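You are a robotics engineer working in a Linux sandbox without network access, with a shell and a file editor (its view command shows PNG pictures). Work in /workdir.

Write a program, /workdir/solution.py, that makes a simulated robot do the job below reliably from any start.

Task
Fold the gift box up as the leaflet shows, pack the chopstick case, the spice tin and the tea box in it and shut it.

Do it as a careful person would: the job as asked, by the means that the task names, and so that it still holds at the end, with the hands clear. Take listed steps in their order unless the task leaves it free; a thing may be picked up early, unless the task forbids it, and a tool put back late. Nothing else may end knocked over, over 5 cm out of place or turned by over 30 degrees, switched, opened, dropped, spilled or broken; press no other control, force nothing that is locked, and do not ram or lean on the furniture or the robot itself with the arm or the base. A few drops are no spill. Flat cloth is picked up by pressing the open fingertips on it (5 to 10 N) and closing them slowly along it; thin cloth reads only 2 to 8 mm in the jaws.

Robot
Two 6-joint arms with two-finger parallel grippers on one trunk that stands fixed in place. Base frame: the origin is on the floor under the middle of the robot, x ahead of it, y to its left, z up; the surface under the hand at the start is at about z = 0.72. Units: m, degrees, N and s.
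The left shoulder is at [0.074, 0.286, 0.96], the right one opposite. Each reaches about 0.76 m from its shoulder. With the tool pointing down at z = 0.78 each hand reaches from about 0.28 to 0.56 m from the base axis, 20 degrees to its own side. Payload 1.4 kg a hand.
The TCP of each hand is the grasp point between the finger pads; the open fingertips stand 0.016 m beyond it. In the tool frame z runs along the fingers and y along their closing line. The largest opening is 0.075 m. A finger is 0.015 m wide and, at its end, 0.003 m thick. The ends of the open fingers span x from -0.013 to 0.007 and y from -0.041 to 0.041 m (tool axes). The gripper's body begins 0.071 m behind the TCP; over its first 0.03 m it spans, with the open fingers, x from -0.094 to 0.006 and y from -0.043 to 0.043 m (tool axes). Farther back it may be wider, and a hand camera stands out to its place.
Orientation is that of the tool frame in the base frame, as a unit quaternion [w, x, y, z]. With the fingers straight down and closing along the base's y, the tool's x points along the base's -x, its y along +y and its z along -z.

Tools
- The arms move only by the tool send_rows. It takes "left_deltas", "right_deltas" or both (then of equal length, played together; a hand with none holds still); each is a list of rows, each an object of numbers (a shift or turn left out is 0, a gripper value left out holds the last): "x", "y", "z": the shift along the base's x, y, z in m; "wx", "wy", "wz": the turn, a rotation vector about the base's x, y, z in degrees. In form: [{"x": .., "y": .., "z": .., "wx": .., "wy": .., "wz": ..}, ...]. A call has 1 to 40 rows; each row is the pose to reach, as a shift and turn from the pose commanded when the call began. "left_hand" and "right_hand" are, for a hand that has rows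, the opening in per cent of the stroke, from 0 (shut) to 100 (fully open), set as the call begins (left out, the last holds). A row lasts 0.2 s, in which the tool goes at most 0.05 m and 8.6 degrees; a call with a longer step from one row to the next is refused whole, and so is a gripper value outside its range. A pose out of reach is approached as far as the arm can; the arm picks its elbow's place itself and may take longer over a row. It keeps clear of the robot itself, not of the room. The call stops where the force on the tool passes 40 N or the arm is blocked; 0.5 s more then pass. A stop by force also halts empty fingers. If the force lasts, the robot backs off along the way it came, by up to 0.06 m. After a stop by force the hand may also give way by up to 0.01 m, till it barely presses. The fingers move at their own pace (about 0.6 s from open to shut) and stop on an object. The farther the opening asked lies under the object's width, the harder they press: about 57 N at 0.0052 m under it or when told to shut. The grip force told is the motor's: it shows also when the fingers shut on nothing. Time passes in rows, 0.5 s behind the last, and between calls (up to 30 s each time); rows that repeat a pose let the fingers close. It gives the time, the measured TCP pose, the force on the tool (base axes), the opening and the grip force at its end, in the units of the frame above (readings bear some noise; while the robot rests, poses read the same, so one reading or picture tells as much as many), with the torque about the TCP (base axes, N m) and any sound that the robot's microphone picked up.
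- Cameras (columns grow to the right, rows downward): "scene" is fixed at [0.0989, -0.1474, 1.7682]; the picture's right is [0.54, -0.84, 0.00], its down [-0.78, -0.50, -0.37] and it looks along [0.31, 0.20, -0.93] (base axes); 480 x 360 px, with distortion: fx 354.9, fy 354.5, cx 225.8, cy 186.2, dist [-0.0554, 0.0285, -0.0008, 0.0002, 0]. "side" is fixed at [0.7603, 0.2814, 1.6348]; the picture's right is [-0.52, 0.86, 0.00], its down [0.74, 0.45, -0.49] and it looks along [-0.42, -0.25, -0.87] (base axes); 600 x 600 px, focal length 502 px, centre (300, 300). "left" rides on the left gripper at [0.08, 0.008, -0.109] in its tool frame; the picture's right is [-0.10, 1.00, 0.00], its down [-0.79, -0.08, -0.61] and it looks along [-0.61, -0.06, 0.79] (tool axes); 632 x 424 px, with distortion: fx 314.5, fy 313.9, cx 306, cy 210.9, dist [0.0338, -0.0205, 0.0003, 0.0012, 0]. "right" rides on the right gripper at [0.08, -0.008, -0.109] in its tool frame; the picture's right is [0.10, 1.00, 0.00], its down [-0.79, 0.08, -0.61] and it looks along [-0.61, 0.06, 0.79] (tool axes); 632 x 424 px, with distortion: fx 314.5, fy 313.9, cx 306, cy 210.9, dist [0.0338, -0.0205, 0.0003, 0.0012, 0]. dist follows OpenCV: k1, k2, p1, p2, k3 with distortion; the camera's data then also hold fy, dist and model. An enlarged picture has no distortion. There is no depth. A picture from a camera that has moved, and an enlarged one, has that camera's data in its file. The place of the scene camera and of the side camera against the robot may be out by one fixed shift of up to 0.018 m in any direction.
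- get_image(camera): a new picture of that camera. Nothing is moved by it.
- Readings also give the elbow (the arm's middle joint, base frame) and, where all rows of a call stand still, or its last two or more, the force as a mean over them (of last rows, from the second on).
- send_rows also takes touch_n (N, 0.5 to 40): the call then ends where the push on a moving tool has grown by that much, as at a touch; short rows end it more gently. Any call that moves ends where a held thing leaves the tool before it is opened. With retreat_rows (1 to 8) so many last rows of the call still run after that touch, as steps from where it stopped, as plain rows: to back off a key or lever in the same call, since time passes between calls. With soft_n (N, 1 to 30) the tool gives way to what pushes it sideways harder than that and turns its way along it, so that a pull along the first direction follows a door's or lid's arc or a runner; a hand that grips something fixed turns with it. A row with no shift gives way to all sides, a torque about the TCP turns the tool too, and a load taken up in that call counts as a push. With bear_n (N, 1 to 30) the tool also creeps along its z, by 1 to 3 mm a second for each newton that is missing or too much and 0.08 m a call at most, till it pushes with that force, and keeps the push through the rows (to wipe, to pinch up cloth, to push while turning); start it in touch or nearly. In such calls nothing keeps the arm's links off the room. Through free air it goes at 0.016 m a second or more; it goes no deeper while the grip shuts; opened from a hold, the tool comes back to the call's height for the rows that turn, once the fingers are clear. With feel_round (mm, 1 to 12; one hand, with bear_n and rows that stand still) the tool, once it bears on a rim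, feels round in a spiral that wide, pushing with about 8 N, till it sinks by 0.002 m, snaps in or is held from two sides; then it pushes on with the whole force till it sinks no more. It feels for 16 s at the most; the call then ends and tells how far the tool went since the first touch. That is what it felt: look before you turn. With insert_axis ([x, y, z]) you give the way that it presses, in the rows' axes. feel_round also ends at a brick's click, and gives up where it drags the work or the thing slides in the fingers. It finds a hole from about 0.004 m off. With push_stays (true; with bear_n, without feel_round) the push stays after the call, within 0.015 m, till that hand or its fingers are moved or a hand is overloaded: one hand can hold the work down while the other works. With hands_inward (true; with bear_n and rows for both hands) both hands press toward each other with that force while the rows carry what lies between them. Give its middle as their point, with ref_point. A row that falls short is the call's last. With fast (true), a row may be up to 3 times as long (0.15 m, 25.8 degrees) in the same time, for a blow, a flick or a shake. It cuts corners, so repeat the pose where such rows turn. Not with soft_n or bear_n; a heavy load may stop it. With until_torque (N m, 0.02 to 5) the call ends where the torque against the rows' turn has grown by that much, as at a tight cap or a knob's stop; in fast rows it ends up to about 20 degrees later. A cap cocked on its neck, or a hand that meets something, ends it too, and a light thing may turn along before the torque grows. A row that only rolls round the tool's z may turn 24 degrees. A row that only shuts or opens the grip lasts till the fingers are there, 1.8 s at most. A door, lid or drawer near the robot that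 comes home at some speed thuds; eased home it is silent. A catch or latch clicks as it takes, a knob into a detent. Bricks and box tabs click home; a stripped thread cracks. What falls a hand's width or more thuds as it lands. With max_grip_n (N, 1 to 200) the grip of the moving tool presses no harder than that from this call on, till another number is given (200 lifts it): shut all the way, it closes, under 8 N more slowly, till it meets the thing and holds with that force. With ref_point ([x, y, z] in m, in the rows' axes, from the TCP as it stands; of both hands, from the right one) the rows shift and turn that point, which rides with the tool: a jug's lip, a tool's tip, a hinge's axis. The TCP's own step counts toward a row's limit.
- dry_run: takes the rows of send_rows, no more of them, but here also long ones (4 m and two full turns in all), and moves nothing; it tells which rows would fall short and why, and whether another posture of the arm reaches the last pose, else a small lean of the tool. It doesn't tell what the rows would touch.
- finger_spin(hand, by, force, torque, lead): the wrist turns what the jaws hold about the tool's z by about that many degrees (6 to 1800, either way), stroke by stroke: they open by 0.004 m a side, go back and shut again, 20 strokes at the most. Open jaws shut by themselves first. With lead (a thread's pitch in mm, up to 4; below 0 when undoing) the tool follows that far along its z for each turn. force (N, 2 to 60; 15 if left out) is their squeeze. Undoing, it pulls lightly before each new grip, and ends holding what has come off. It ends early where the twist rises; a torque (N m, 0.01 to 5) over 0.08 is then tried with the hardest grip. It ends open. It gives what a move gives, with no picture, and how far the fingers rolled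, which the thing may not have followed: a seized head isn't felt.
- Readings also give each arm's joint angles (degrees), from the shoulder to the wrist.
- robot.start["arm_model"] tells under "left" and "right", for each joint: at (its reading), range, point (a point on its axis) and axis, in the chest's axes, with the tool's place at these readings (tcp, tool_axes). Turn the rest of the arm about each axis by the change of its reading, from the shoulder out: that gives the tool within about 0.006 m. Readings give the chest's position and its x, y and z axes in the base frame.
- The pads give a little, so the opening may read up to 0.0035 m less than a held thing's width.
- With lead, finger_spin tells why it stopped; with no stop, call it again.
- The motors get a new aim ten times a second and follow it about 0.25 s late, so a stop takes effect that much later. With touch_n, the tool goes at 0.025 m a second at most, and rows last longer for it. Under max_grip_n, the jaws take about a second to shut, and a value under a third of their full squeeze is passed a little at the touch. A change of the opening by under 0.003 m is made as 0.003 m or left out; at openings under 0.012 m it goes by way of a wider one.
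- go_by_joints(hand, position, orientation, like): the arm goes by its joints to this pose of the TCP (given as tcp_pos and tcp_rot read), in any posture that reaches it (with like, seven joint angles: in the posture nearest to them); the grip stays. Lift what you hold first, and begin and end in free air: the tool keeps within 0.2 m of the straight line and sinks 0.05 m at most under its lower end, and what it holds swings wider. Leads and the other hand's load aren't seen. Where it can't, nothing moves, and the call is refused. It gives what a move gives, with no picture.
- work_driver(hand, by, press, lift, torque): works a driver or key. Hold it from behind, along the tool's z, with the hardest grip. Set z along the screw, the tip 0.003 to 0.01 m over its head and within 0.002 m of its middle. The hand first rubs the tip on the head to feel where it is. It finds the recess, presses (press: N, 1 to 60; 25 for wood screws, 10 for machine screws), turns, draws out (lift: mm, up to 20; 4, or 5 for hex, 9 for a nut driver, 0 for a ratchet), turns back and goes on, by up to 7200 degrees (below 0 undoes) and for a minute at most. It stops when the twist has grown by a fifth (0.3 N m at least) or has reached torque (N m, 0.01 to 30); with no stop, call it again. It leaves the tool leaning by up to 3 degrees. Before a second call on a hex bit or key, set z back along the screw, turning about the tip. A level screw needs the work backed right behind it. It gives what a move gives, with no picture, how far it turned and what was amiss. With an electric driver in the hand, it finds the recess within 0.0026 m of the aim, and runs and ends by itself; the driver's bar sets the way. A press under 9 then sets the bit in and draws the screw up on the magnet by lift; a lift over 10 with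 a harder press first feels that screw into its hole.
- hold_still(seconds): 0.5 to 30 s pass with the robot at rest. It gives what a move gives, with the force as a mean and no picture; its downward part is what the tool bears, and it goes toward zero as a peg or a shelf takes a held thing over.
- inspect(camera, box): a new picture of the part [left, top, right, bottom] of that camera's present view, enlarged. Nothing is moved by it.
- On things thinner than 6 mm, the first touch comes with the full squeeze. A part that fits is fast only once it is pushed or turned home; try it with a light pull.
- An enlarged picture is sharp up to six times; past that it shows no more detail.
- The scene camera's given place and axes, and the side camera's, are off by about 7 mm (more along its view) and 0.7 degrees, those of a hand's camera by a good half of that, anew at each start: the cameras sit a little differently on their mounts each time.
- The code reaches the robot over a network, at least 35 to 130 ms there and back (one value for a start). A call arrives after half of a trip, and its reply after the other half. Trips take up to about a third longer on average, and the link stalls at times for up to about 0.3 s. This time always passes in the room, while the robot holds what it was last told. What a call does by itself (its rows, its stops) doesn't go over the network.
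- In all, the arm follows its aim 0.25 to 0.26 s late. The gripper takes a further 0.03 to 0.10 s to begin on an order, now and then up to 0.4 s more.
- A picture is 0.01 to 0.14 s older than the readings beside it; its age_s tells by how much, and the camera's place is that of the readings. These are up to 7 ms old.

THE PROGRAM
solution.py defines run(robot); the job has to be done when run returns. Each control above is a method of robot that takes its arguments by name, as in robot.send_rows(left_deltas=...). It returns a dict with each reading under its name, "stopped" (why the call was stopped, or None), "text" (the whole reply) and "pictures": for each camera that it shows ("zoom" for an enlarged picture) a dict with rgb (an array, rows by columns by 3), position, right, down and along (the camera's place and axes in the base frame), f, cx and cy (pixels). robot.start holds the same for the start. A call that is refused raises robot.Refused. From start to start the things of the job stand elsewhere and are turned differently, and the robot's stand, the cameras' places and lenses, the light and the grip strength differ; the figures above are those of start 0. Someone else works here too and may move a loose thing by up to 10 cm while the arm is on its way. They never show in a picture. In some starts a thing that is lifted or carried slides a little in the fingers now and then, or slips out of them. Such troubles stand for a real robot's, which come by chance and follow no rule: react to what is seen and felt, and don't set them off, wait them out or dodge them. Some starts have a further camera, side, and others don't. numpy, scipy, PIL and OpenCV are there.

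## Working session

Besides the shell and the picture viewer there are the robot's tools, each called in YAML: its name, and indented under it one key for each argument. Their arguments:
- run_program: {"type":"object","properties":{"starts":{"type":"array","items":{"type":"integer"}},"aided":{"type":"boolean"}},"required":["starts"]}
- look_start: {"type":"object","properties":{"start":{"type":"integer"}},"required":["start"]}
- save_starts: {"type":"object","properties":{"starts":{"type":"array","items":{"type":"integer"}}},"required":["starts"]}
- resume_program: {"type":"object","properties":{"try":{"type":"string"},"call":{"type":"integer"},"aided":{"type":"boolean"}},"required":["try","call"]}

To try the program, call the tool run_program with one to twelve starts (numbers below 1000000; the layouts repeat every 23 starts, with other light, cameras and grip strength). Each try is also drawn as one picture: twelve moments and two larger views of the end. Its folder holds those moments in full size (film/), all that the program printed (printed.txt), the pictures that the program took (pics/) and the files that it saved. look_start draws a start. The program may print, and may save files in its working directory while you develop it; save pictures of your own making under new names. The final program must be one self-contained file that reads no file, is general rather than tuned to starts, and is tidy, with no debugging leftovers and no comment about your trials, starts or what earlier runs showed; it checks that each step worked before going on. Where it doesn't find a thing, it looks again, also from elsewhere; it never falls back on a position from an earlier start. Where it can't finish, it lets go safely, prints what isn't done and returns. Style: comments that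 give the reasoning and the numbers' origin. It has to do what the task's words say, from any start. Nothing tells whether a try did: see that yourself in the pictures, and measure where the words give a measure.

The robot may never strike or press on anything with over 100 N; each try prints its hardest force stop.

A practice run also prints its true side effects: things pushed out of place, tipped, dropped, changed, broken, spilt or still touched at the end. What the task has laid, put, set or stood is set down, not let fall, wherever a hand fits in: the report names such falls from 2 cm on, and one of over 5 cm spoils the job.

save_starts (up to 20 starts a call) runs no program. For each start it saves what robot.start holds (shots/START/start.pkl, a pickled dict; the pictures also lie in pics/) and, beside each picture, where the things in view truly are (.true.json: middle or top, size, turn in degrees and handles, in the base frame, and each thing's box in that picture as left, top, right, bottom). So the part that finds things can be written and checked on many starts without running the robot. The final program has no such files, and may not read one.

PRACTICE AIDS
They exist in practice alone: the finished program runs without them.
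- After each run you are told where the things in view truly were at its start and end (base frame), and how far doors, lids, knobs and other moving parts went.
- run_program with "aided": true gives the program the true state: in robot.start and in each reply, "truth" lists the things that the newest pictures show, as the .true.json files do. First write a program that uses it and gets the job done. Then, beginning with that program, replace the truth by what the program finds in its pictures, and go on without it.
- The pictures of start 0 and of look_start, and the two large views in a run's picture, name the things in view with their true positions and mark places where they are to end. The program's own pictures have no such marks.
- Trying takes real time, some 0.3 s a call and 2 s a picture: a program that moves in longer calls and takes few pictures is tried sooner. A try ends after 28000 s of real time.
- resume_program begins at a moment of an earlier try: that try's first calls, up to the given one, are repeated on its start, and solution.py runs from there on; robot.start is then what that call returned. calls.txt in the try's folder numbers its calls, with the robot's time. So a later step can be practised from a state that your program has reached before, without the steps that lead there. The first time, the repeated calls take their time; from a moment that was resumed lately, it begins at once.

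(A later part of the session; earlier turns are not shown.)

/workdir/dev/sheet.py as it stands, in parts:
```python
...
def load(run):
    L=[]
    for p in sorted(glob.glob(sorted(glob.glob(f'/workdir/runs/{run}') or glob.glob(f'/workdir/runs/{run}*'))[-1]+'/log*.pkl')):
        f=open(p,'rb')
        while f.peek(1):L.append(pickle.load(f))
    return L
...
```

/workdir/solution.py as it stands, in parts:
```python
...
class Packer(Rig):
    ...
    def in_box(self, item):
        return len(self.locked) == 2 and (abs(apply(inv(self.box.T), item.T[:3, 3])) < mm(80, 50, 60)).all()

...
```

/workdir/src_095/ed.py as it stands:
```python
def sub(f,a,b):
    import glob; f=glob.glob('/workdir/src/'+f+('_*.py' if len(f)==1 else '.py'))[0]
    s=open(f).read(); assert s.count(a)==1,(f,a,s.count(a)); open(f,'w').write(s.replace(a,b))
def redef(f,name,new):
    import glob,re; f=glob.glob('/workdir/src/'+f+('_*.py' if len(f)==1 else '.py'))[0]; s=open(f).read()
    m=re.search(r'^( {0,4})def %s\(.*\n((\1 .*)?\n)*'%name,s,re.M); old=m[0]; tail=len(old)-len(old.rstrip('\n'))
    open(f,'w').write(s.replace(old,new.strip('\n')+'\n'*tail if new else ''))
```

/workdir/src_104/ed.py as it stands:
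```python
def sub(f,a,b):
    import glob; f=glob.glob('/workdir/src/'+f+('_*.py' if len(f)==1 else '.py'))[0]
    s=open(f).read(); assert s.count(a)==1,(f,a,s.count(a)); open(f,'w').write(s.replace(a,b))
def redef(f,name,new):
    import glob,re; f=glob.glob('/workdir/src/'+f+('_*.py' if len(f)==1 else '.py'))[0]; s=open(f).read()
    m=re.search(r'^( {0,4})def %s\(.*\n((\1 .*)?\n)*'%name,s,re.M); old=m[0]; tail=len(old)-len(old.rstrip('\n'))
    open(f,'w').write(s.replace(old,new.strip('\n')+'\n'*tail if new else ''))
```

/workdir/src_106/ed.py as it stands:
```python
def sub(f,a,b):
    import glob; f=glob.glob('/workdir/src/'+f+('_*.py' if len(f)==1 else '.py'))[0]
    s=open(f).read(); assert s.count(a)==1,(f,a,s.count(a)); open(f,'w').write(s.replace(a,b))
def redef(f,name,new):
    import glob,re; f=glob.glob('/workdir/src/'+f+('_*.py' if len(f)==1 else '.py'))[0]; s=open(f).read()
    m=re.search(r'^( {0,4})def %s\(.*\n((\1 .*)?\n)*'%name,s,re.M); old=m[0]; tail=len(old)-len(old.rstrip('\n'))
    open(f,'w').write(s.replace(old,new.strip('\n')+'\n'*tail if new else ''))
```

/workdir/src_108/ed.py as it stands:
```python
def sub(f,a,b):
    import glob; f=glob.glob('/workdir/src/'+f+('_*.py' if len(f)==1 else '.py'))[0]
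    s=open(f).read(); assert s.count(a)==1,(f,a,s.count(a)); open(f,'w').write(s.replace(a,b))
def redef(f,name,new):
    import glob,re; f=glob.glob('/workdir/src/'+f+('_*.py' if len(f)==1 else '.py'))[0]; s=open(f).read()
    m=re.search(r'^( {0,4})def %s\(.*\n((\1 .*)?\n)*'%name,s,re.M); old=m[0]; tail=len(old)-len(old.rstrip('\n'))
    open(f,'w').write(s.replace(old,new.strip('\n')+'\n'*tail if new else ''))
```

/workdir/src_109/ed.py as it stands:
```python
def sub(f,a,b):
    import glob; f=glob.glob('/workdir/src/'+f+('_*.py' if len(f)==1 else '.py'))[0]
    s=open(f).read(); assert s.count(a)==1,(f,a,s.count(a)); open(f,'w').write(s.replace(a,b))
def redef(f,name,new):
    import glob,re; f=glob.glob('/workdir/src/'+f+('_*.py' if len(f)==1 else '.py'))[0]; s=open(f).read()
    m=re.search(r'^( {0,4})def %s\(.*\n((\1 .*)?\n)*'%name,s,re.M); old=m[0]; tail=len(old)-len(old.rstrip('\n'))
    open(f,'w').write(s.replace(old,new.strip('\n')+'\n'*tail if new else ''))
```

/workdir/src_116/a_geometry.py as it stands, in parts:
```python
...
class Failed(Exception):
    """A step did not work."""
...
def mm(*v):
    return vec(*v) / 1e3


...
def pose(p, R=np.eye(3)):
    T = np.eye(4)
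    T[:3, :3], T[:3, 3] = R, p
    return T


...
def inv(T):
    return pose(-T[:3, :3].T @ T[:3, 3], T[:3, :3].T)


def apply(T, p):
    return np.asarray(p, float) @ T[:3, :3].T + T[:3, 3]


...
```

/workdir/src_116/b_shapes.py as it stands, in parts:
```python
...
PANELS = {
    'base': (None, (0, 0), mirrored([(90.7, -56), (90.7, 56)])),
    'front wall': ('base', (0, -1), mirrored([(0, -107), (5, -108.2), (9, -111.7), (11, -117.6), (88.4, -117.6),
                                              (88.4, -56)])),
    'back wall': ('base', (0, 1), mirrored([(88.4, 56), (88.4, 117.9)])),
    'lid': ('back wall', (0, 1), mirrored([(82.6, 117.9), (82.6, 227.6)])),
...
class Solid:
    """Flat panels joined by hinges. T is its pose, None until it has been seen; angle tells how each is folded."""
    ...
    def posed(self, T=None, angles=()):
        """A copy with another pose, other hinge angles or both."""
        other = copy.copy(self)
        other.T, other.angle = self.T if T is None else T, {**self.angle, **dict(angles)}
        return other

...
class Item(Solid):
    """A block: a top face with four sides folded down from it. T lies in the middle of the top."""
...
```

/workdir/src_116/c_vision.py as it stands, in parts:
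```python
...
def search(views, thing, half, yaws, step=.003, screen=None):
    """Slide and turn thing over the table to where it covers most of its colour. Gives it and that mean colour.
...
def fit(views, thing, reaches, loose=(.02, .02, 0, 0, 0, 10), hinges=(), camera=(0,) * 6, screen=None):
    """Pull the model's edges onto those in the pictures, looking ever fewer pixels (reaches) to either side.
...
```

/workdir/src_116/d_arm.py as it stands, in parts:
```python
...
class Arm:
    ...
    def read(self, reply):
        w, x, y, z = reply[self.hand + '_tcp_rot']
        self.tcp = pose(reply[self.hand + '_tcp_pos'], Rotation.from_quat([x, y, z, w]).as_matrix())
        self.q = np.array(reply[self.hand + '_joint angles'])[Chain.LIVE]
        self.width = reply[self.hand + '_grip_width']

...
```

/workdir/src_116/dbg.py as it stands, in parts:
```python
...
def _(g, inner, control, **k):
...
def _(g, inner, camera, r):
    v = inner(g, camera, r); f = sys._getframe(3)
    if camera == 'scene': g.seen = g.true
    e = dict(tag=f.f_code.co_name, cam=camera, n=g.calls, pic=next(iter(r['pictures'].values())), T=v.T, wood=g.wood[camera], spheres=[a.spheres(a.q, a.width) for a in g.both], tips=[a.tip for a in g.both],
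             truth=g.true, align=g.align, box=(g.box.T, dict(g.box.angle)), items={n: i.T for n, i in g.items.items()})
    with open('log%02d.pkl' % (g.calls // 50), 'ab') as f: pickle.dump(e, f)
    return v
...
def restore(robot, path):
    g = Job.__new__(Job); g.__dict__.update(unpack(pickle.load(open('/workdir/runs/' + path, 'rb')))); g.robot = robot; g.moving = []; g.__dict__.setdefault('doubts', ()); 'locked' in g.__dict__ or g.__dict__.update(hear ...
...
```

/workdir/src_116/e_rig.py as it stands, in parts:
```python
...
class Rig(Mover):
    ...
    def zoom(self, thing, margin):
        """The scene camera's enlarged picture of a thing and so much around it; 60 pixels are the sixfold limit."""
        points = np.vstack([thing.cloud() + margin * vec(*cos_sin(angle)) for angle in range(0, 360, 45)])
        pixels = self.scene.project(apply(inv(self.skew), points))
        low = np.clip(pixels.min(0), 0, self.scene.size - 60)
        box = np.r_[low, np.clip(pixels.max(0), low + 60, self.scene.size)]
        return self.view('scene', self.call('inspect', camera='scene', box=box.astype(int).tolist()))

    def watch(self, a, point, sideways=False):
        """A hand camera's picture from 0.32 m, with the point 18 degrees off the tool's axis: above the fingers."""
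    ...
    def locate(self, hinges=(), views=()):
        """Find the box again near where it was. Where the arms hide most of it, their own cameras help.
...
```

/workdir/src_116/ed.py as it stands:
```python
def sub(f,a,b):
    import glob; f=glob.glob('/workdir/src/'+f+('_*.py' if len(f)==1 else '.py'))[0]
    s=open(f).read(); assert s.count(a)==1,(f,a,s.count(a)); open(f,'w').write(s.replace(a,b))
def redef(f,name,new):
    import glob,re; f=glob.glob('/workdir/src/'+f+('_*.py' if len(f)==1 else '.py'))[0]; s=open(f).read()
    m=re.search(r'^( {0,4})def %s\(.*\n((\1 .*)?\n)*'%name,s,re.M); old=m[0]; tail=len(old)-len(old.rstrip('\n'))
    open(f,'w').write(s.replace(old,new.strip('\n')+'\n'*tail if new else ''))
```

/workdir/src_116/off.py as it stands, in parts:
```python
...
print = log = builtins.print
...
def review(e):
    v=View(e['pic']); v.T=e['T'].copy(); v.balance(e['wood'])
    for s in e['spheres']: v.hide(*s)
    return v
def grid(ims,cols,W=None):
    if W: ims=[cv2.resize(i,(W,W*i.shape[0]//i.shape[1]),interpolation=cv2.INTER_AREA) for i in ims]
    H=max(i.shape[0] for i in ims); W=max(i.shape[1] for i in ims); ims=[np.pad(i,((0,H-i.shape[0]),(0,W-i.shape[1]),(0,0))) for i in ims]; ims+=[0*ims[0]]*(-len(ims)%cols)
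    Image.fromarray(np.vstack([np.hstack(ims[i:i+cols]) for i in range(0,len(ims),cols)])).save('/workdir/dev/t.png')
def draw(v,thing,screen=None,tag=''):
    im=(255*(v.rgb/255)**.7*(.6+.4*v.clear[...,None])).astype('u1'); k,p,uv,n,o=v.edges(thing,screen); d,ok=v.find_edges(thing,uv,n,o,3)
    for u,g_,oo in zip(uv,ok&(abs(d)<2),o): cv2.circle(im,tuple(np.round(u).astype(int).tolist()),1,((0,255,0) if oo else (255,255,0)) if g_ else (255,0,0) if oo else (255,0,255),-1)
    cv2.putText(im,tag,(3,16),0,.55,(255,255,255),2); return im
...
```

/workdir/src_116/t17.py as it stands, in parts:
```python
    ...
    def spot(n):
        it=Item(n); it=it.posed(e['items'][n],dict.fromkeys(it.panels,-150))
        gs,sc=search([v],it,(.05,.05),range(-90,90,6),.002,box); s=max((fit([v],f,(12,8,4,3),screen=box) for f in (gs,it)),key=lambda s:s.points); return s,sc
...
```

View /workdir/dev/t.png

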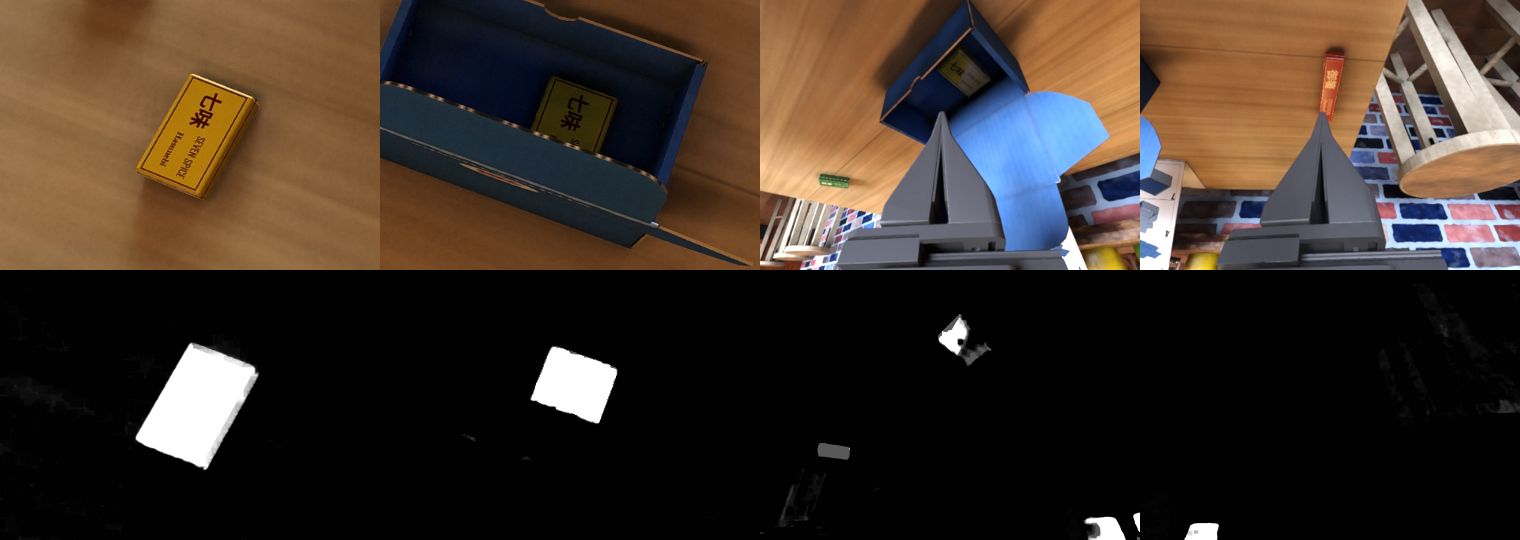

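```bash
cd /workdir && grep -E "locate|CHECK" runs/123_start1017/out.txt | sed -n '/CHECKPOINT ears/,/#353/p' | cut -c1-110; cat > /tmp/q.py <<'E'
exec(open('/workdir/src/off.py').read())
E={e['n']:e for e in load('123_start1017') if e['n'] in (333,344,353,354)}
ims=[]
for n in 333,344,353:
    e=E[n]; v=review(e); b=Solid('gift box',PANELS,1.6,0.).posed(*e['box']); print(n,{k:(round(b.angle[k]),e['truth'].get(k,{}).get('now')) for k in ('lid','tuck flap','left lid wing','right lid wing','back wall')})
    if n>333: ims.append(draw(v,b))
grid(ims,2,520)
E
python3 /tmp/q.py; sed -n '/def expect/,/def survey/p;/def side(/,/^class Closer/p;/def wing/,/def tuck/p' src/g_job.py | grep -v "say(\|log("
```

```text
CHECKPOINT ears 259 t=603 04:29:28
#261 locate 335 0.92 err [0.4 -0.1 0.4] lfe 92/83
#272 locate 283 0.97 err [0.4 -0.3 0.1] bw 85/86
#292 locate 148 0.62 err [-2.6 -1.9 0.9] lid -2/-9
#298 locate 224 0.78 err [1.2 -0.7 0.4]
CHECKPOINT side 298 t=685 04:32:00
#300 locate 191 0.74 err [0.7 -0.8 0.1] lid -0/-9
#306 locate 192 0.81 err [0.2 -0.9 0.2] lid -0/-9
#327 locate 107 0.51 err [-1. -1.3 -0.3] lid 5/-9
#333 locate 159 0.59 err [1.2 -0.4 -0.1]
CHECKPOINT sides 333 t=751 04:33:54
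#344 locate 155 0.58 err [0.9 -0.4 0.2] lid 2/-9
#353 locate 162 0.62 err [1.1 -0.4 -0. ]
333 {'lid': (5, None), 'tuck flap': (22, None), 'left lid wing': (0, None), 'right lid wing': (0, None), 'back wall': (90, None)}
344 {'lid': (1, -9.0), 'tuck flap': (21, 20.1), 'left lid wing': (0, None), 'right lid wing': (0, 1.1), 'back wall': (90, 88.9)}
353 {'lid': (2, None), 'tuck flap': (22, None), 'left lid wing': (0, None), 'right lid wing': (0, None), 'back wall': (90, None)}
    def expect(self, angles):
        """Note how panels should stand now, for keeping clear of them and as the next look's first guess."""
        self.box = self.box.posed(angles=angles)

    def require(self, least, *panels):
        for panel in panels:
            if self.box.angle[panel] < least:
                raise Failed(f'the {panel} is folded by only {self.box.angle[panel]:.0f} degrees')

    def survey(self):
    def side(self, s):
        """Make one side wall."""
        if s in self.locked:
            return
        a, holder = self.arm[s], self.arm[-s]
        strip = [f'{SIDE[s]} {part}' for part in ('outer wall', 'wall top', 'inner wall')]
        self.clamp(s)
        self.doubts = [] if self.locked else [{'back wall': range(50, 91, 5)}]
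        self.doubts.append({part: range(0, 91, step) for part, step in zip(strip, (15, 30, 45))})
        self.roll(s, strip)
        self.let_go(holder)  # the box has to be free to follow the squeeze, or the arms would strain against each other
        self.park(holder)
        self.expect(dict.fromkeys(strip, 90))
        self.lock(s)
        self.locked.add(s)
        self.heard, self.doubts = [], []
        self.expect(dict.fromkeys([name for end in ENDS for name in (f'{end} wall', f'{SIDE[s]} {end} ear')], 90))
        with contextlib.suppress(Failed):  # while the box is in the hand, put it back on its stand
            self.locate()
            self.move({a: self.stand @ inv(self.box.T) @ a.tip}, .05)
        self.let_go(a)
        self.study()


# -------------------------------------------------------------------------------------------------------------- the lid

class Closer(Folder):
    def wing(self, s):
        """Fold a wing to 83 degrees or more, from where it passes inside the side wall.

        The other hand presses down on the tuck flap. It sets the lid upright first, or the box would slide away.
        """
        a, holder, wing = self.arm[s], self.arm[-s], f'{SIDE[s]} lid wing'
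        if self.box.angle[wing] >= 83:
            return
        self.hold_tuck(holder, 20)
        self.doubts, lid = [{wing: range(-10, 121, 5)}], self.box.angle['lid']
        self.expect({'lid': 0})
        self.move({holder: [self.on_tuck(holder), (self.on_tuck(holder), -8 * UP)]}, .06)
        self.pinch_over(a, 'lid', (82.6 * s, 178), axes((-.94 * s, -.34, 0), vec(0, -1)))
        self.expect({wing: 90, 'lid': lid})
        self.move({holder: [holder.wanted, self.on_tuck(holder)]}, .06)
        self.set_jaws(holder, .04)
        self.move({holder: self.on_tuck(holder, .05)}, .1)
        self.study()
        self.require(83, wing)

    def tuck(self):
```

View /workdir/dev/t.png

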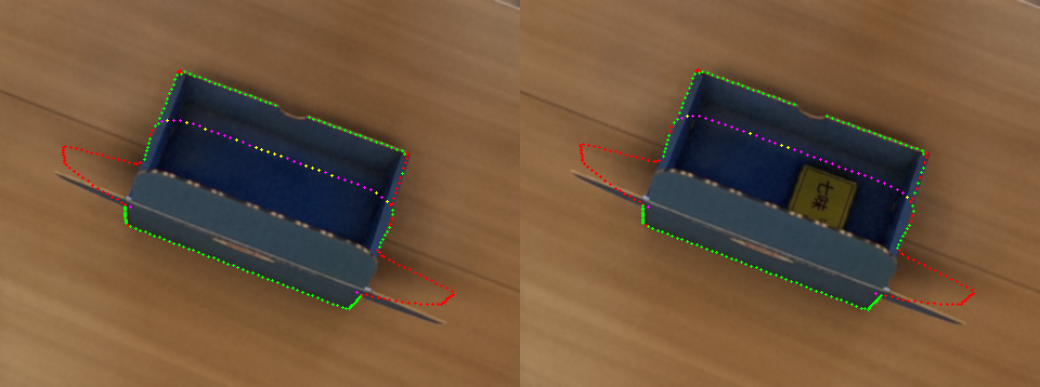

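```bash
cd /workdir && nproc && cat > src/t19.py <<'E'
exec(open('/workdir/src/off.py').read())
from multiprocessing import Pool
cv2.setNumThreads(1)
W=(24,16,10,6,4,3)
def one(d):
    txt=open(d+'/out.txt').read(); cp={m[0]:int(m[1]) for m in re.findall(r'CHECKPOINT (\w+) (\d+)',txt)}; out=[]
    if 'walls' not in cp: return out
    for e in load(d.split('/')[-1]):
        if e.get('cam')!='scene' or e['tag']!='locate' or e['n']<=cp['walls'] or 'lid' not in e['truth']: continue
        v=review(e); b=Solid('gift box',PANELS,1.6,0.).posed(*e['box'])
        H=[n for n in (('front wall','back wall') if e['n']<cp.get('side',999)-8 else ())+('lid','tuck flap') if b.angle[n]]
        c=[fit([v],b,W,hinges=H),fit([v],fit([v],b,W[:3]),W[3:],hinges=H)]
        c+=[fit([v],c[1].posed(angles={'lid':b.angle['lid']+x}),W[2:],hinges=H) for x in (-10,-5,5,10)]
        t=e['truth']; bw=lambda s:(s.angle['back wall']-t['back wall']['now']) if 'back wall' in t else 0
        out.append((int(d.split('start')[1]),e['n'],[s.points for s in c],[s.share for s in c],[s.angle['lid']-t['lid']['now']+bw(s) for s in c]))
    return out
if __name__=='__main__':
    R=sum(Pool(4).map(one,sorted(glob.glob('/workdir/runs/109_*')+glob.glob('/workdir/runs/123_*'))),[]); pickle.dump(R,open('/tmp/R.pkl','wb'))
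    for name,ks in ('now',[0]),('two',[0,1]),('four',[0,1,2,5]),('all',range(6)),('nowide',range(1,6)):
        for key in 2,3:
            err=np.array([r[4][max(ks,key=lambda k:r[key][k])] for r in R]); bad=[(r[0],r[1],round(x)) for r,x in zip(R,err) if abs(x)>4]
            print(name,key,len(R),np.percentile(abs(err),[50,90,99]),len(bad),bad[:12])
E
OMP_NUM_THREADS=1 timeout 560 python3 src/t19.py
```

```text
2
now 2 431 [ 0.5  2.  11.2] 26 [(106, 301, -10), (106, 307, -10), (106, 327, -6), (106, 328, -6), (106, 345, -6), (106, 372, -5), (107, 328, 6), (108, 291, 6), (108, 292, 5), (114, 315, 6), (114, 316, 5), (114, 375, -6)]
now 3 431 [ 0.5  2.  11.2] 26 [(106, 301, -10), (106, 307, -10), (106, 327, -6), (106, 328, -6), (106, 345, -6), (106, 372, -5), (107, 328, 6), (108, 291, 6), (108, 292, 5), (114, 315, 6), (114, 316, 5), (114, 375, -6)]
two 2 431 [ 0.5  2.  11.2] 24 [(106, 301, -10), (106, 307, -10), (106, 327, -6), (106, 328, -6), (106, 345, -6), (106, 372, -5), (107, 328, 6), (108, 291, 5), (108, 292, 5), (114, 315, 6), (114, 316, 5), (114, 375, -6)]
two 3 431 [ 0.5  2.  11.2] 26 [(106, 301, -10), (106, 307, -10), (106, 327, -6), (106, 328, -6), (106, 345, -6), (106, 372, -5), (107, 328, 6), (108, 291, 5), (108, 292, 5), (114, 315, 6), (114, 316, 5), (114, 375, -6)]
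four 2 431 [0.6 2.  9. ] 18 [(106, 345, -6), (106, 372, -5), (106, 420, 7), (107, 328, 6), (107, 520, -10), (114, 315, -4), (114, 316, -4), (114, 375, -6), (114, 395, -6), (117, 364, 5), (117, 375, 5), (118, 281, -10)]
four 3 431 [ 0.6  2.5 10.5] 28 [(106, 345, -6), (106, 372, -5), (107, 328, 6), (107, 519, -10), (107, 520, -10), (114, 193, 12), (114, 315, -4), (114, 316, -4), (114, 375, 4), (114, 395, 4), (116, 204, 12), (117, 364, 5)]
all 2 431 [0.6 2.  8.5] 16 [(106, 345, -6), (106, 372, -5), (106, 420, 5), (107, 328, 6), (107, 520, -10), (114, 316, -4), (114, 505, -6), (117, 364, 5), (117, 375, 5), (118, 281, -10), (118, 287, -9), (119, 289, 4)]
all 3 431 [ 0.6  2.6 10.5] 27 [(107, 519, -10), (107, 520, -10), (108, 384, 5), (108, 395, 4), (114, 193, 12), (114, 315, -4), (114, 316, -4), (116, 204, 12), (116, 308, -5), (116, 314, -5), (117, 364, 5), (117, 375, 5)]
nowide 2 431 [0.6 2.2 9.5] 19 [(106, 345, -6), (106, 372, -5), (106, 420, 5), (107, 520, -10), (114, 316, -4), (114, 359, -6), (114, 504, -10), (114, 505, -6), (117, 364, 5), (117, 375, 5), (118, 281, -10), (118, 287, -9)]
nowide 3 431 [ 0.6  2.6 10.5] 27 [(106, 420, -4), (107, 519, -10), (107, 520, -10), (108, 384, 5), (108, 395, 4), (114, 193, 12), (114, 315, -4), (114, 316, -4), (115, 447, -5), (116, 204, 12), (116, 308, -5), (116, 314, -5)]
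```

```bash
cd /workdir && cat > /tmp/q.py <<'E'
exec(open('/workdir/src/off.py').read())
R=[]
for d in sorted(glob.glob('/workdir/runs/123_*')):
    L=[e for e in load(d.split('/')[-1]) if 'box' in e]
    for p,e,n in zip(L,L[1:],L[2:]):
        if e['tag']=='study' and p['cam']=='right':
            t={**p['truth'],**e['truth']}
            if 'lid' in t and 'tuck flap' in t and n['box'][1]['back wall']>45: R.append((n['box'][1]['lid']-t['lid']['now'],n['box'][1]['tuck flap']-t['tuck flap']['now'],t['lid']['now']))
R=np.array(R); print(len(R),np.percentile(R[R[:,2]<45],[0,5,50,95,100],axis=0).T)
E
python3 /tmp/q.py; sed -n '/def tuck/,/^class Job/p' src/g_job.py | grep -v "say(\|log("; grep -n "locate(\|recheck()\|study()\|resolve(" src/[e-g]_*.py | awk -F: '{printf "%s:%s ", substr($1,5,1),$2}'
```

```text
71 [[ -2.   -1.    0.6   2.3 100.3]
 [ -6.5  -3.7  -1.4   0.6  31.5]
 [-13.4 -11.4  -8.9  -7.5  -5.9]]
    def tuck(self):
        """Twist the tuck flap to 105 degrees for 8 s. It springs back to 55, where a finger can press it from above,
        and keeps enough spring to hold the shut lid against the front wall."""
        a = self.arm[1]
        self.hold_tuck(a, 45)
        lid, tuck = self.box.angle['lid'], self.box.angle['tuck flap']
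        path = [self.on_tuck(a, 0, angles) for angles in np.linspace((lid, tuck), (lid - 8, 105), 18)]
        path = [(T, -4 * UP) for T in itertools.takewhile(lambda T: a.room(T) > 3, path)]
        self.doubts = [{'lid': range(-20, 21, 4), 'tuck flap': range(15, 76, 10)}]
        self.move({a: path}, spin=25, rest=40)
        self.move({a: path[:9:-1] + [self.on_tuck(a, 0, (lid, 66))]}, spin=25)
        self.set_jaws(a, .024)
        self.move({a: a.wanted @ pose(-.06 * UP)}, .1)
        self.expect({'tuck flap': 55})
        self.study()
        self.require(40, 'tuck flap')

    def shut(self):
        """Shut the lid with one open hand astride the ridge between it and the tuck flap.

        The flap's edge passes inside the front wall only if it is folded by 106 to 135 degrees. So the front finger
        folds it to 115, and the rear finger carries the lid to 65 degrees, where the flap has entered. That finger
        then presses the lid home, and stays for the crease to set.
        """
        a = self.arm[1]

        def touch(panel, r, angles, pitch, pad, force):
            """One fingertip on the panel, r beyond the ridge."""
            R = rotm(pitch * self.box.T[:3, 0]) @ self.at((0,), (-35,), (1,))[:3, :3]
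            p = apply(self.box.posed(angles=zip(('lid', 'tuck flap'), angles)).frames()[panel], mm(0, 227.6 + r))
            return pose(p, R) @ pose(-mm(2, pad)), -force * UP

        def face(lid, tuck, width, force):
            return touch('tuck flap', 36, (lid, tuck), max(lid - 33, (100 - tuck) / 6, 0), width / 2 + 1, force)

        def top(lid, pitch, width, force):
            return touch('lid', -35, (lid,), pitch, -width / 2, force)

        def follow(width, *path, limit=16):
            """If a wing or the flap lands on a rim, the hand falls behind; it then backs out the way it came."""
            self.move({a: list(path)}, .04, 20, jaws={a: width / 1e3}, squeeze=10)
            trail.extend(T for T, _ in path)
            if gap(a.tip, a.wanted)[0] > limit / 1e3:
                self.move({a: trail[::-1]}, .06, jaws={a: .06})
                raise Failed('the lid has jammed')

        if self.box.angle['lid'] < 25:
            for s in SIDE:  # a jam may have bent a wing out again
                self.wing(s)
            self.shift(3 if self.box.angle['lid'] > 0 else 1)
        tilt, fold = self.box.angle['lid'], self.box.angle['tuck flap']
        self.reach(a, (face(tilt, fold - 25, 56, 0) if tilt < 70 else top(60, 0, 48, 0))[0], .056)
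        self.recheck()
        self.doubts = [{'lid': range(-10, 91, 5), 'tuck flap': (60, 75, 90)}]
        self.doubts += [{f'{side} lid wing': range(50, 111, 10)} for side in SIDE.values()]
        trail = [a.wanted]
        if tilt < 70:
            ridge = min(tilt + 4, 45)
            follow(56, *(face(*m) for m in np.linspace((tilt, fold, 56, 0), (ridge, 112, 56, 2), 8)))
            follow(47, face(ridge, 113, 47, 1.5))
            for part in np.split(np.r_[ridge, ridge + 1, np.linspace(ridge + 2, 65, 9)], (6, 8)):
                follow(38, *(face(angle, 115, 38, 1.5) for angle in part))
            follow(38, top(70, 20, 38, 2), top(74, 0, 38, 2), limit=22)
        self.expect({'lid': 90, 'tuck flap': 90})
        follow(48, top(80, 0, 48, 3), top(86, 0, 48, 4), top(92, 0, 48, 6), limit=22)
        self.call('hold_still', seconds=10)
        ajar = apply(inv(self.box.T), a.tip[:3, 3])[2] - .063  # the fingertip tells that better than a view from above
        self.move({a: [a.wanted, raised(a.wanted, .05)]}, .05)
        self.study()
        if ajar > .006:
            raise Failed(f'the lid stays {ajar * 1e3:.0f} mm over the rim')
        self.require(84, 'lid')


# -------------------------------------------------------------------------------------------------------------- the job

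class Job(Closer):
e:309 e:323 e:336 e:341 e:352 e:359 e:364 f:199 f:207 g:63 g:90 g:119 g:130 g:164 g:190 g:239 g:246 g:311 g:315 g:328 g:347 g:353 g:369 g:462 g:465 g:500 g:509 g:519 g:540 g:558 g:597 g:613 g:656 
```

```bash
cd /workdir && python3 - <<'E'
import sys; sys.path.insert(0,'src')
from ed import sub,redef
redef('e','fitted','''
    def fitted(self, box, views, hinges=()):
        """Fit the box's place, these hinges and those of the big panels that have left the table and can sway.

        A locked side steadies them. The upright lid, which shows edge on from above, is then left as it is unless
        there are views from both sides as well.
        """
        panels = ('front wall', 'back wall') * (not self.locked)
        panels += ('lid', 'tuck flap') * (not self.locked or len(views) > 2)
        swaying = [name for name in panels if box.angle[name] and name not in hinges]
        return fit(views, box, (24, 16, 10, 6, 4, 3), hinges=(*swaying, *hinges))
''')
sub('g','''        self.heard, self.doubts = [], []
''','''        self.heard, self.doubts = [], [{'lid': range(-20, 11, 5)}]
''')
sub('f','''        """Look where the item was last seen, then over the whole table, then from either hand at two places."""''',
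'''        """Look where the item was last seen, over the whole table, from either hand at two places, and in the box."""''')
sub('f','''        raise Failed(f'the {name} is not to be seen')
''','''        inside = item.posed(self.box.T @ pose(mm(*self.PLACES[name][0])))
        if self.in_box(inside) and self.spot(inside, self.peer(), .08):
            return self.items[name]
        raise Failed(f'the {name} is not to be seen')
''')
sub('f','''    def find(self, name, hands=()):
''','''    def peer(self):
        """Both hands' views into the box, past the lid. The box is measured anew in them."""
        views = [self.watch(a, apply(self.box.T, mm(0, 40, 20)), sideways=True) for a in self.both]
        self.locate(views=views + [self.zoom(self.box, .04)])
        return views

    def find(self, name, hands=()):
''')
sub('g','''        views = [self.watch(a, apply(self.box.T, mm(0, 40, 20)), sideways=True) for a in self.both]
''','''        views = self.peer()
''')
E
cat > /tmp/q.py <<'E'
exec(open('/workdir/src/off.py').read())
log=lambda *a:0
for d in sorted(glob.glob('/workdir/runs/123_*')):
    L=[e for e in load(d.split('/')[-1]) if 'box' in e]
    for p,e,n in zip(L,L[1:],L[2:]):
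        t={**p['truth'],**e['truth']}
        if e['tag']=='study' and p['cam']=='right' and 'lid' in t and abs(n['box'][1]['lid']-t['lid']['now'])>3.5: print(d[-4:],p['n'],e['n'],n['n'],n['tag'],e['box'][1]['lid'],n['box'][1]['lid'],t['lid']['now'])
    m=re.search(r'CHECKPOINT pack (\d+)',open(d+'/out.txt').read())
    if m:
        g=restore(None,d[14:]+'/cp_pack.pkl'); V=[review(e) for e in L if e['n']>int(m[1])][:2]; z=[e for e in L if e['n']<int(m[1]) and e['tag']=='locate'][-1]
        b=g.fitted(g.box,V+[review(z)]); t=[e['truth']['lid']['now'] for e in L if e['n']<int(m[1])+7 and 'lid' in e['truth']][-1]
        ok=[(g.spot(Item(n).posed(g.box.T@pose(mm(*g.PLACES[n][0]))),V,.08),(apply(inv(g.box.T),g.items[n].T[:3,3])[:2]*1e3).round().tolist()) for n in g.PLACES]
        print(d[-4:],b.points,round(b.share,2),'lid %.1f -> %.1f / %.1f'%(g.box.angle['lid'],b.angle['lid'],t),ok)
E
python3 /tmp/q.py
```

```text
1013 454 0.74 lid -11.5 -> -11.2 / -11.1 [(False, [-29.0, -1.0]), (False, [33.0, -1.0]), (True, [-1.0, 6.0])]
1014 467 0.75 lid -7.9 -> -8.5 / -7.6 [(False, [-30.0, -2.0]), (False, [32.0, -0.0]), (True, [5.0, 8.0])]
1015 564 0.8 lid -9.5 -> -10.3 / -8.9 [(False, [-29.0, 4.0]), (False, [32.0, 4.0]), (True, [1.0, 6.0])]
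1016 479 0.73 lid -10.7 -> -10.6 / -9.8 [(False, [-30.0, -6.0]), (False, [33.0, 2.0]), (True, [-3.0, 6.0])]
1018 218 220 222 locate -5.093475691020655 -4.983661562566365 -8.8
1018 381 0.59 lid -9.5 -> -9.8 / -9.2 [(False, [-30.0, 3.0]), (False, [28.0, 3.0]), (True, [-3.0, 6.0])]
1019 485 496 498 watch 90 90 -10.3
1019 526 0.81 lid -11.3 -> -11.5 / -10.6 [(False, [-30.0, 1.0]), (False, [31.0, 0.0]), (True, [0.0, 7.0])]
1026 530 0.81 lid -10.7 -> -10.7 / -8.8 [(False, [-29.0, -6.0]), (False, [31.0, -0.0]), (True, [-4.0, 7.0])]
1027 555 0.8 lid -11.3 -> -11.2 / -9.9 [(False, [-30.0, -4.0]), (False, [33.0, -0.0]), (True, [-3.0, 8.0])]
1028 472 0.71 lid -9.3 -> -9.0 / -8.9 [(False, [-32.0, -2.0]), (False, [31.0, 2.0]), (True, [-3.0, 7.0])]
1034 570 581 583 watch 90 90 -7.9
1034 503 0.78 lid -10.4 -> -9.3 / -7.9 [(False, [-29.0, 7.0]), (False, [32.0, 0.0]), (True, [-1.0, 11.0])]
1053 546 0.82 lid -12.3 -> -12.1 / -11.5 [(False, [-31.0, -3.0]), (False, [31.0, -0.0]), (True, [-4.0, 8.0])]
```

```bash
cd /workdir; src/mk 123_start1017/sides
```

```text
(no output)
```

resume_program:
  try: "123_start1017"
  call: 333
  aided: true

```text
start 1017: the program ran to its end; ended at 918 s after 86 calls; force stops 0; side effects: none; picture: runs/124_start1017/film.png
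truly, at the start (base frame, m): gift box middle [0.355, -0.066, 0.721], turned -177.0 degrees; chopstick case middle [0.447, 0.12, 0.728], turned 0.0 degrees; gift box inside top [0.356, -0.07, 0.722], turned -177.0 degrees; spice tin middle [0.294, -0.393, 0.729], turned -86.0 degrees; tea box middle [0.413, -0.488, 0.729], turned 20.0 degrees; gift box right front ear middle [0.238, 0.014, 0.721], turned to -0.0 degrees (shut 90.0, open 0.0); gift box front wall middle [0.351, 0.021, 0.721], turned to 0.0 degrees (shut 90.0, open 0.0); gift box right outer wall middle [0.233, -0.072, 0.721], turned to -0.0 degrees (shut 90.0, open 0.0); gift box right wall top middle [0.2, -0.074, 0.721], turned to -0.0 degrees (shut 90.0, open 0.0); gift box right inner wall middle [0.167, -0.075, 0.721], turned to -0.0 degrees (shut 90.0, open 0.0); gift box right lid wing middle [0.258, -0.245, 0.721], turned to 0.0 degrees (shut 90.0, open 0.0); gift box right back ear middle [0.246, -0.157, 0.721], turned to 0.0 degrees (shut 90.0, open 0.0); gift box lid middle [0.364, -0.239, 0.721], turned to -0.0 degrees (shut 90.0, open 0.0); gift box tuck flap middle [0.368, -0.321, 0.721], turned to -0.0 degrees (shut 90.0, open 0.0); gift box back wall middle [0.36, -0.153, 0.721], turned to -0.0 degrees (shut 90.0, open 0.0); gift box left front ear middle [0.464, 0.025, 0.721], turned to -0.0 degrees (shut 90.0, open 0.0)
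truly, at the end (base frame, m): gift box middle [0.409, 0.002, 0.721], turned -88.0 degrees; chopstick case middle [0.414, 0.003, 0.748], turned -87.0 degrees; gift box inside top [0.413, 0.002, 0.722], turned -88.0 degrees; spice tin middle [0.41, 0.03, 0.731], turned 2.0 degrees; tea box middle [0.417, -0.031, 0.731], turned 1.0 degrees
truly, parts that move: gift box right front ear turns from 90 (shut) to 0 (open) degrees: -0 at the start, -14.8 to 166.4 on the way, 89.5 at the end; gift box front wall turns from 90 (shut) to 0 (open) degrees: 0 at the start, 0 to 148 on the way, 89.2 at the end; gift box right outer wall turns from 90 (shut) to 0 (open) degrees: -0 at the start, -0 to 90.4 on the way, 89.6 at the end; gift box right wall top turns from 90 (shut) to 0 (open) degrees: -0 at the start, -0 to 103.6 on the way, 88 at the end; gift box right inner wall turns from 90 (shut) to 0 (open) degrees: -0 at the start, -0 to 105.9 on the way, 92.3 at the end; gift box right lid wing turns from 90 (shut) to 0 (open) degrees: 0 at the start, 0 to 1.2 on the way, 1.1 at the end; gift box right back ear turns from 90 (shut) to 0 (open) degrees: 0 at the start, -3.7 to 160.6 on the way, 89.5 at the end; gift box lid turns from 90 (shut) to 0 (open) degrees: -0 at the start, -22.7 to 9.5 on the way, -9 at the end
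```

```bash
cd /workdir && src/s; grep -E "spot spice|locate" runs/124*/out.txt | head -20 | cut -c1-100
```

```text
1017: pack=412 <[('run', 2016), ('<module>', 1), ('attempt', 1900), ('tidy', 1733), ('stray', 1718), ('peer', 1054), ('<lambda>', 1930), ('_', 1955)] TypeError("Rig. 
#334 spot spice tin 0.71 39 0.58 [-1. 3. -1.]
#337 spot spice tin 0.47 51 0.55 [-1. 2. -0.]
#344 locate 156 0.59 err [0.9 -0.5 0.2] lid 1/-9
#353 locate 152 0.59 err [1.2 -0.5 -0.1]
#354 spot spice tin 0.00 9 0.82 [0. 2. -0.]
#356 spot spice tin 0.00 10 0.91 [-0. 0. -1.]
#359 spot spice tin 0.00 0 0.00 [287. -286. 4.]
#362 spot spice tin 0.43 14 0.36 [-17. -1. 5.]
#373 locate 153 0.60 err [1. -0.4 0. ]
#381 locate 149 0.62 err [1. -0.3 -0. ]
#398 locate 150 0.62 err [1.1 -0.3 0. ] lid 1/-9
#406 locate 148 0.62 err [1. -0.3 0. ]
#419 locate 148 0.62 err [1. -0.3 0. ]
[('run', 2016), ('<module>', 1), ('attempt', 1900), ('tidy', 1733), ('stray', 1718), ('peer', 1054),
```

```bash
cd /workdir && python3 - <<'E'
import sys; sys.path.insert(0,'src')
from ed import sub
sub('dbg','def _(g, inner, hinges=(), hands=(), **k):','def _(g, inner, hinges=(), views=(), **k):')
sub('dbg','inner(g, hinges, hands, **k)','inner(g, hinges, views, **k)')
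E
PRE='
@wrap(Packer, "pack")
def _(g, inner, name):
    inner(g, name); V = g.peer(); old = dict(g.items)
    for n in g.PLACES: log("INSIDE", name, n, g.spot(Item(n).posed(g.box.T @ pose(mm(*g.PLACES[n][0]))), V, .08))
    g.items = {**old, name: g.items[name]}
' src/mk 123_start1017/sides
```

```text
(no output)
```

resume_program:
  try: "123_start1017"
  call: 333
  aided: true

```text
start 1017: the program ran to its end; ended at 1047 s after 209 calls; force stops 0; side effects: none; picture: runs/125_start1017/film.png
truly, at the start (base frame, m): gift box middle [0.355, -0.066, 0.721], turned -177.0 degrees; chopstick case middle [0.447, 0.12, 0.728], turned 0.0 degrees; gift box inside top [0.356, -0.07, 0.722], turned -177.0 degrees; spice tin middle [0.294, -0.393, 0.729], turned -86.0 degrees; tea box middle [0.413, -0.488, 0.729], turned 20.0 degrees; gift box right front ear middle [0.238, 0.014, 0.721], turned to -0.0 degrees (shut 90.0, open 0.0); gift box front wall middle [0.351, 0.021, 0.721], turned to 0.0 degrees (shut 90.0, open 0.0); gift box right outer wall middle [0.233, -0.072, 0.721], turned to -0.0 degrees (shut 90.0, open 0.0); gift box right wall top middle [0.2, -0.074, 0.721], turned to -0.0 degrees (shut 90.0, open 0.0); gift box right inner wall middle [0.167, -0.075, 0.721], turned to -0.0 degrees (shut 90.0, open 0.0); gift box right lid wing middle [0.258, -0.245, 0.721], turned to 0.0 degrees (shut 90.0, open 0.0); gift box right back ear middle [0.246, -0.157, 0.721], turned to 0.0 degrees (shut 90.0, open 0.0); gift box lid middle [0.364, -0.239, 0.721], turned to -0.0 degrees (shut 90.0, open 0.0); gift box tuck flap middle [0.368, -0.321, 0.721], turned to -0.0 degrees (shut 90.0, open 0.0); gift box back wall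 middle [0.36, -0.153, 0.721], turned to -0.0 degrees (shut 90.0, open 0.0); gift box left front ear middle [0.464, 0.025, 0.721], turned to -0.0 degrees (shut 90.0, open 0.0)
truly, at the end (base frame, m): gift box middle [0.407, 0.002, 0.721], turned -89.0 degrees; chopstick case middle [0.454, 0.369, 0.728], turned -2.0 degrees; gift box inside top [0.411, 0.002, 0.722], turned -89.0 degrees; spice tin middle [0.409, 0.031, 0.731], turned 1.0 degrees; tea box middle [0.392, -0.494, 0.729], turned 16.0 degrees
truly, parts that move: gift box right front ear turns from 90 (shut) to 0 (open) degrees: -0 at the start, -0 to 89.5 on the way, 89.5 at the end; gift box front wall turns from 90 (shut) to 0 (open) degrees: 0 at the start, 0 to 89 on the way, 89 at the end; gift box right outer wall turns from 90 (shut) to 0 (open) degrees: -0 at the start, -0 to 89.6 on the way, 89.6 at the end; gift box right wall top turns from 90 (shut) to 0 (open) degrees: -0 at the start, -0 to 88 on the way, 88 at the end; gift box right inner wall turns from 90 (shut) to 0 (open) degrees: -0 at the start, -0 to 92.3 on the way, 92.3 at the end; gift box right lid wing turns from 90 (shut) to 0 (open) degrees: 0 at the start, 0 to 1.1 on the way, 1.1 at the end; gift box right back ear turns from 90 (shut) to 0 (open) degrees: 0 at the start, 0 to 89.5 on the way, 89.5 at the end; gift box lid turns from 90 (shut) to 0 (open) degrees: -0 at the start, -9 to -0 on the way, -9 at the end
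```

```bash
cd /workdir && src/s; grep -B1 -E "INSIDE" runs/125*/out.txt | cut -c1-100; grep "locate" runs/125*/out.txt | tail -18 | cut -c1-100
```

```text
1017: <[('run', 2022), ('<module>', 1)] AssertionError()> 
#382 spot spice tin 1.08 54 0.47 [1. 2. -2.]
INSIDE spice tin spice tin True
#382 spot tea box 0.00 1 0.01 [162. 430. 70.]
INSIDE spice tin tea box False
#382 spot chopstick case 0.00 0 0.00 [52. -384. -75.]
INSIDE spice tin chopstick case False
#344 locate 158 0.58 err [0.8 -0.5 0.2] lid 1/-9
#353 locate 151 0.59 err [1.2 -0.5 -0.2]
#375 locate 284 0.46 err [-0.5 -0.4 -0. ]
#382 locate 281 0.47 err [-0.2 -0.1 -0.1]
#393 locate 150 0.60 err [1.1 -0.3 0.1]
#405 locate 145 0.59 err [1.2 -0.5 -0.1]
#416 locate 145 0.59 err [1. -0.3 0.1]
#428 locate 145 0.59 err [1.2 -0.4 -0.1]
#439 locate 148 0.59 err [1.1 -0.3 0.1]
#451 locate 145 0.60 err [1.2 -0.4 -0.1]
#462 locate 148 0.60 err [1. -0.3 0.1]
#474 locate 148 0.60 err [1.2 -0.4 -0.1]
#485 locate 150 0.61 err [1. -0.3 0.1]
#497 locate 147 0.60 err [1.2 -0.4 -0.1]
#508 locate 143 0.58 err [1.1 -0.3 0.1]
#520 locate 147 0.60 err [1.2 -0.4 -0.1]
#531 locate 145 0.59 err [1.1 -0.3 0.1]
```

```bash
cd /workdir && sed -n '/#353 loc/,/#416/p' runs/125*/out.txt | grep -v INSIDE | cut -c1-110; grep "^[_a-z<>]*: " runs/125*/out.txt | sort | uniq -c | cut -c1-120; grep -m2 -A3 "#3[67]. spot tea" runs/124*/out.txt | cut -c1-100;  grep "taken\|over R\|put R" runs/12[45]*/out.txt | head -12 | cut -c1-100
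```

```text
#353 locate 151 0.59 err [1.2 -0.5 -0.2]
#354 spot spice tin 0.00 9 0.82 [0. 1. -0.]
#356 spot spice tin 0.00 0 0.00 [11. 20. 62.]
#359 spot spice tin 0.00 0 0.00 [282. -276. -56.]
#362 spot spice tin 0.00 0 0.00 [333. 314. -42.]
#365 spot spice tin 0.00 0 0.00 [408. 273. 4.]
#368 spot spice tin 0.00 0 0.00 [324. -402. -2.]
#375 locate 284 0.46 err [-0.5 -0.4 -0. ]
#375 spot spice tin 1.08 57 0.50 [-1. 2. -1.]
packed [-30.3 1.8 20. ]
#382 locate 281 0.47 err [-0.2 -0.1 -0.1]
#382 spot spice tin 1.08 54 0.47 [1. 2. -2.]
#382 spot tea box 0.00 1 0.01 [162. 430. 70.]
#382 spot chopstick case 0.00 0 0.00 [52. -384. -75.]
#383 spot tea box 0.85 52 0.74 [2. 2. 1.]
#386 spot tea box 1.44 62 0.54 [-3. 3. -0.]
width 45.40
#392 taken R [486 -1 33] e[-1 2 3] w45
#393 locate 150 0.60 err [1.1 -0.3 0.1]
<lambda>: something is in the way of the right hand
slide 34 0.92 [0.7 -0.7 -2.1] [-0. 0.5 -0.3]
#396 over R [485 -3 30] e[0 -1 0] w45
#399 put R [486 -3 6] e[0 -1 -1] w54
#405 locate 145 0.59 err [1.2 -0.5 -0.1]
#406 spot tea box 0.82 58 0.83 [2. 2. 0.]
#409 spot tea box 1.42 55 0.47 [0. 3. -2.]
width 45.20
#415 taken R [489 -4 32] e[2 1 2] w45
#416 locate 145 0.59 err [1. -0.3 0.1]
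      7 <lambda>: something is in the way of the right hand
#363 spot tea box 0.85 56 0.80 [2. 2. 1.]
#366 spot tea box 1.43 62 0.54 [-3. 3. -1.]
width 44.80
#372 taken R [488 -1 31] e[2 1 1] w45
#373 locate 153 0.60 err [1. -0.4 0. ]
runs/124_start1017/out.txt:#343 taken R [377 117 31] e[1 0 1] w44
runs/124_start1017/out.txt:#347 over R [-28 0 79] e[3 -2 -6] w44
runs/124_start1017/out.txt:#350 put R [-29 -3 8] e[2 -1 -1] w52
runs/124_start1017/out.txt:#372 taken R [488 -1 31] e[2 1 1] w45
runs/124_start1017/out.txt:#375 over R [28 1 85] e[-3 -1 0] w45
runs/124_start1017/out.txt:#378 put R [30 3 9] e[-1 1 0] w54
runs/124_start1017/out.txt:#397 taken L [-368 56 32] e[0 2 1] w28
runs/125_start1017/out.txt:#343 taken R [375 117 29] e[0 0 -1] w44
runs/125_start1017/out.txt:#347 over R [-28 0 80] e[3 -3 -5] w44
runs/125_start1017/out.txt:#350 put R [-31 2 10] e[-1 1 0] w52
runs/125_start1017/out.txt:#392 taken R [486 -1 33] e[-1 2 3] w45
runs/125_start1017/out.txt:#396 over R [485 -3 30] e[0 -1 0] w45
```

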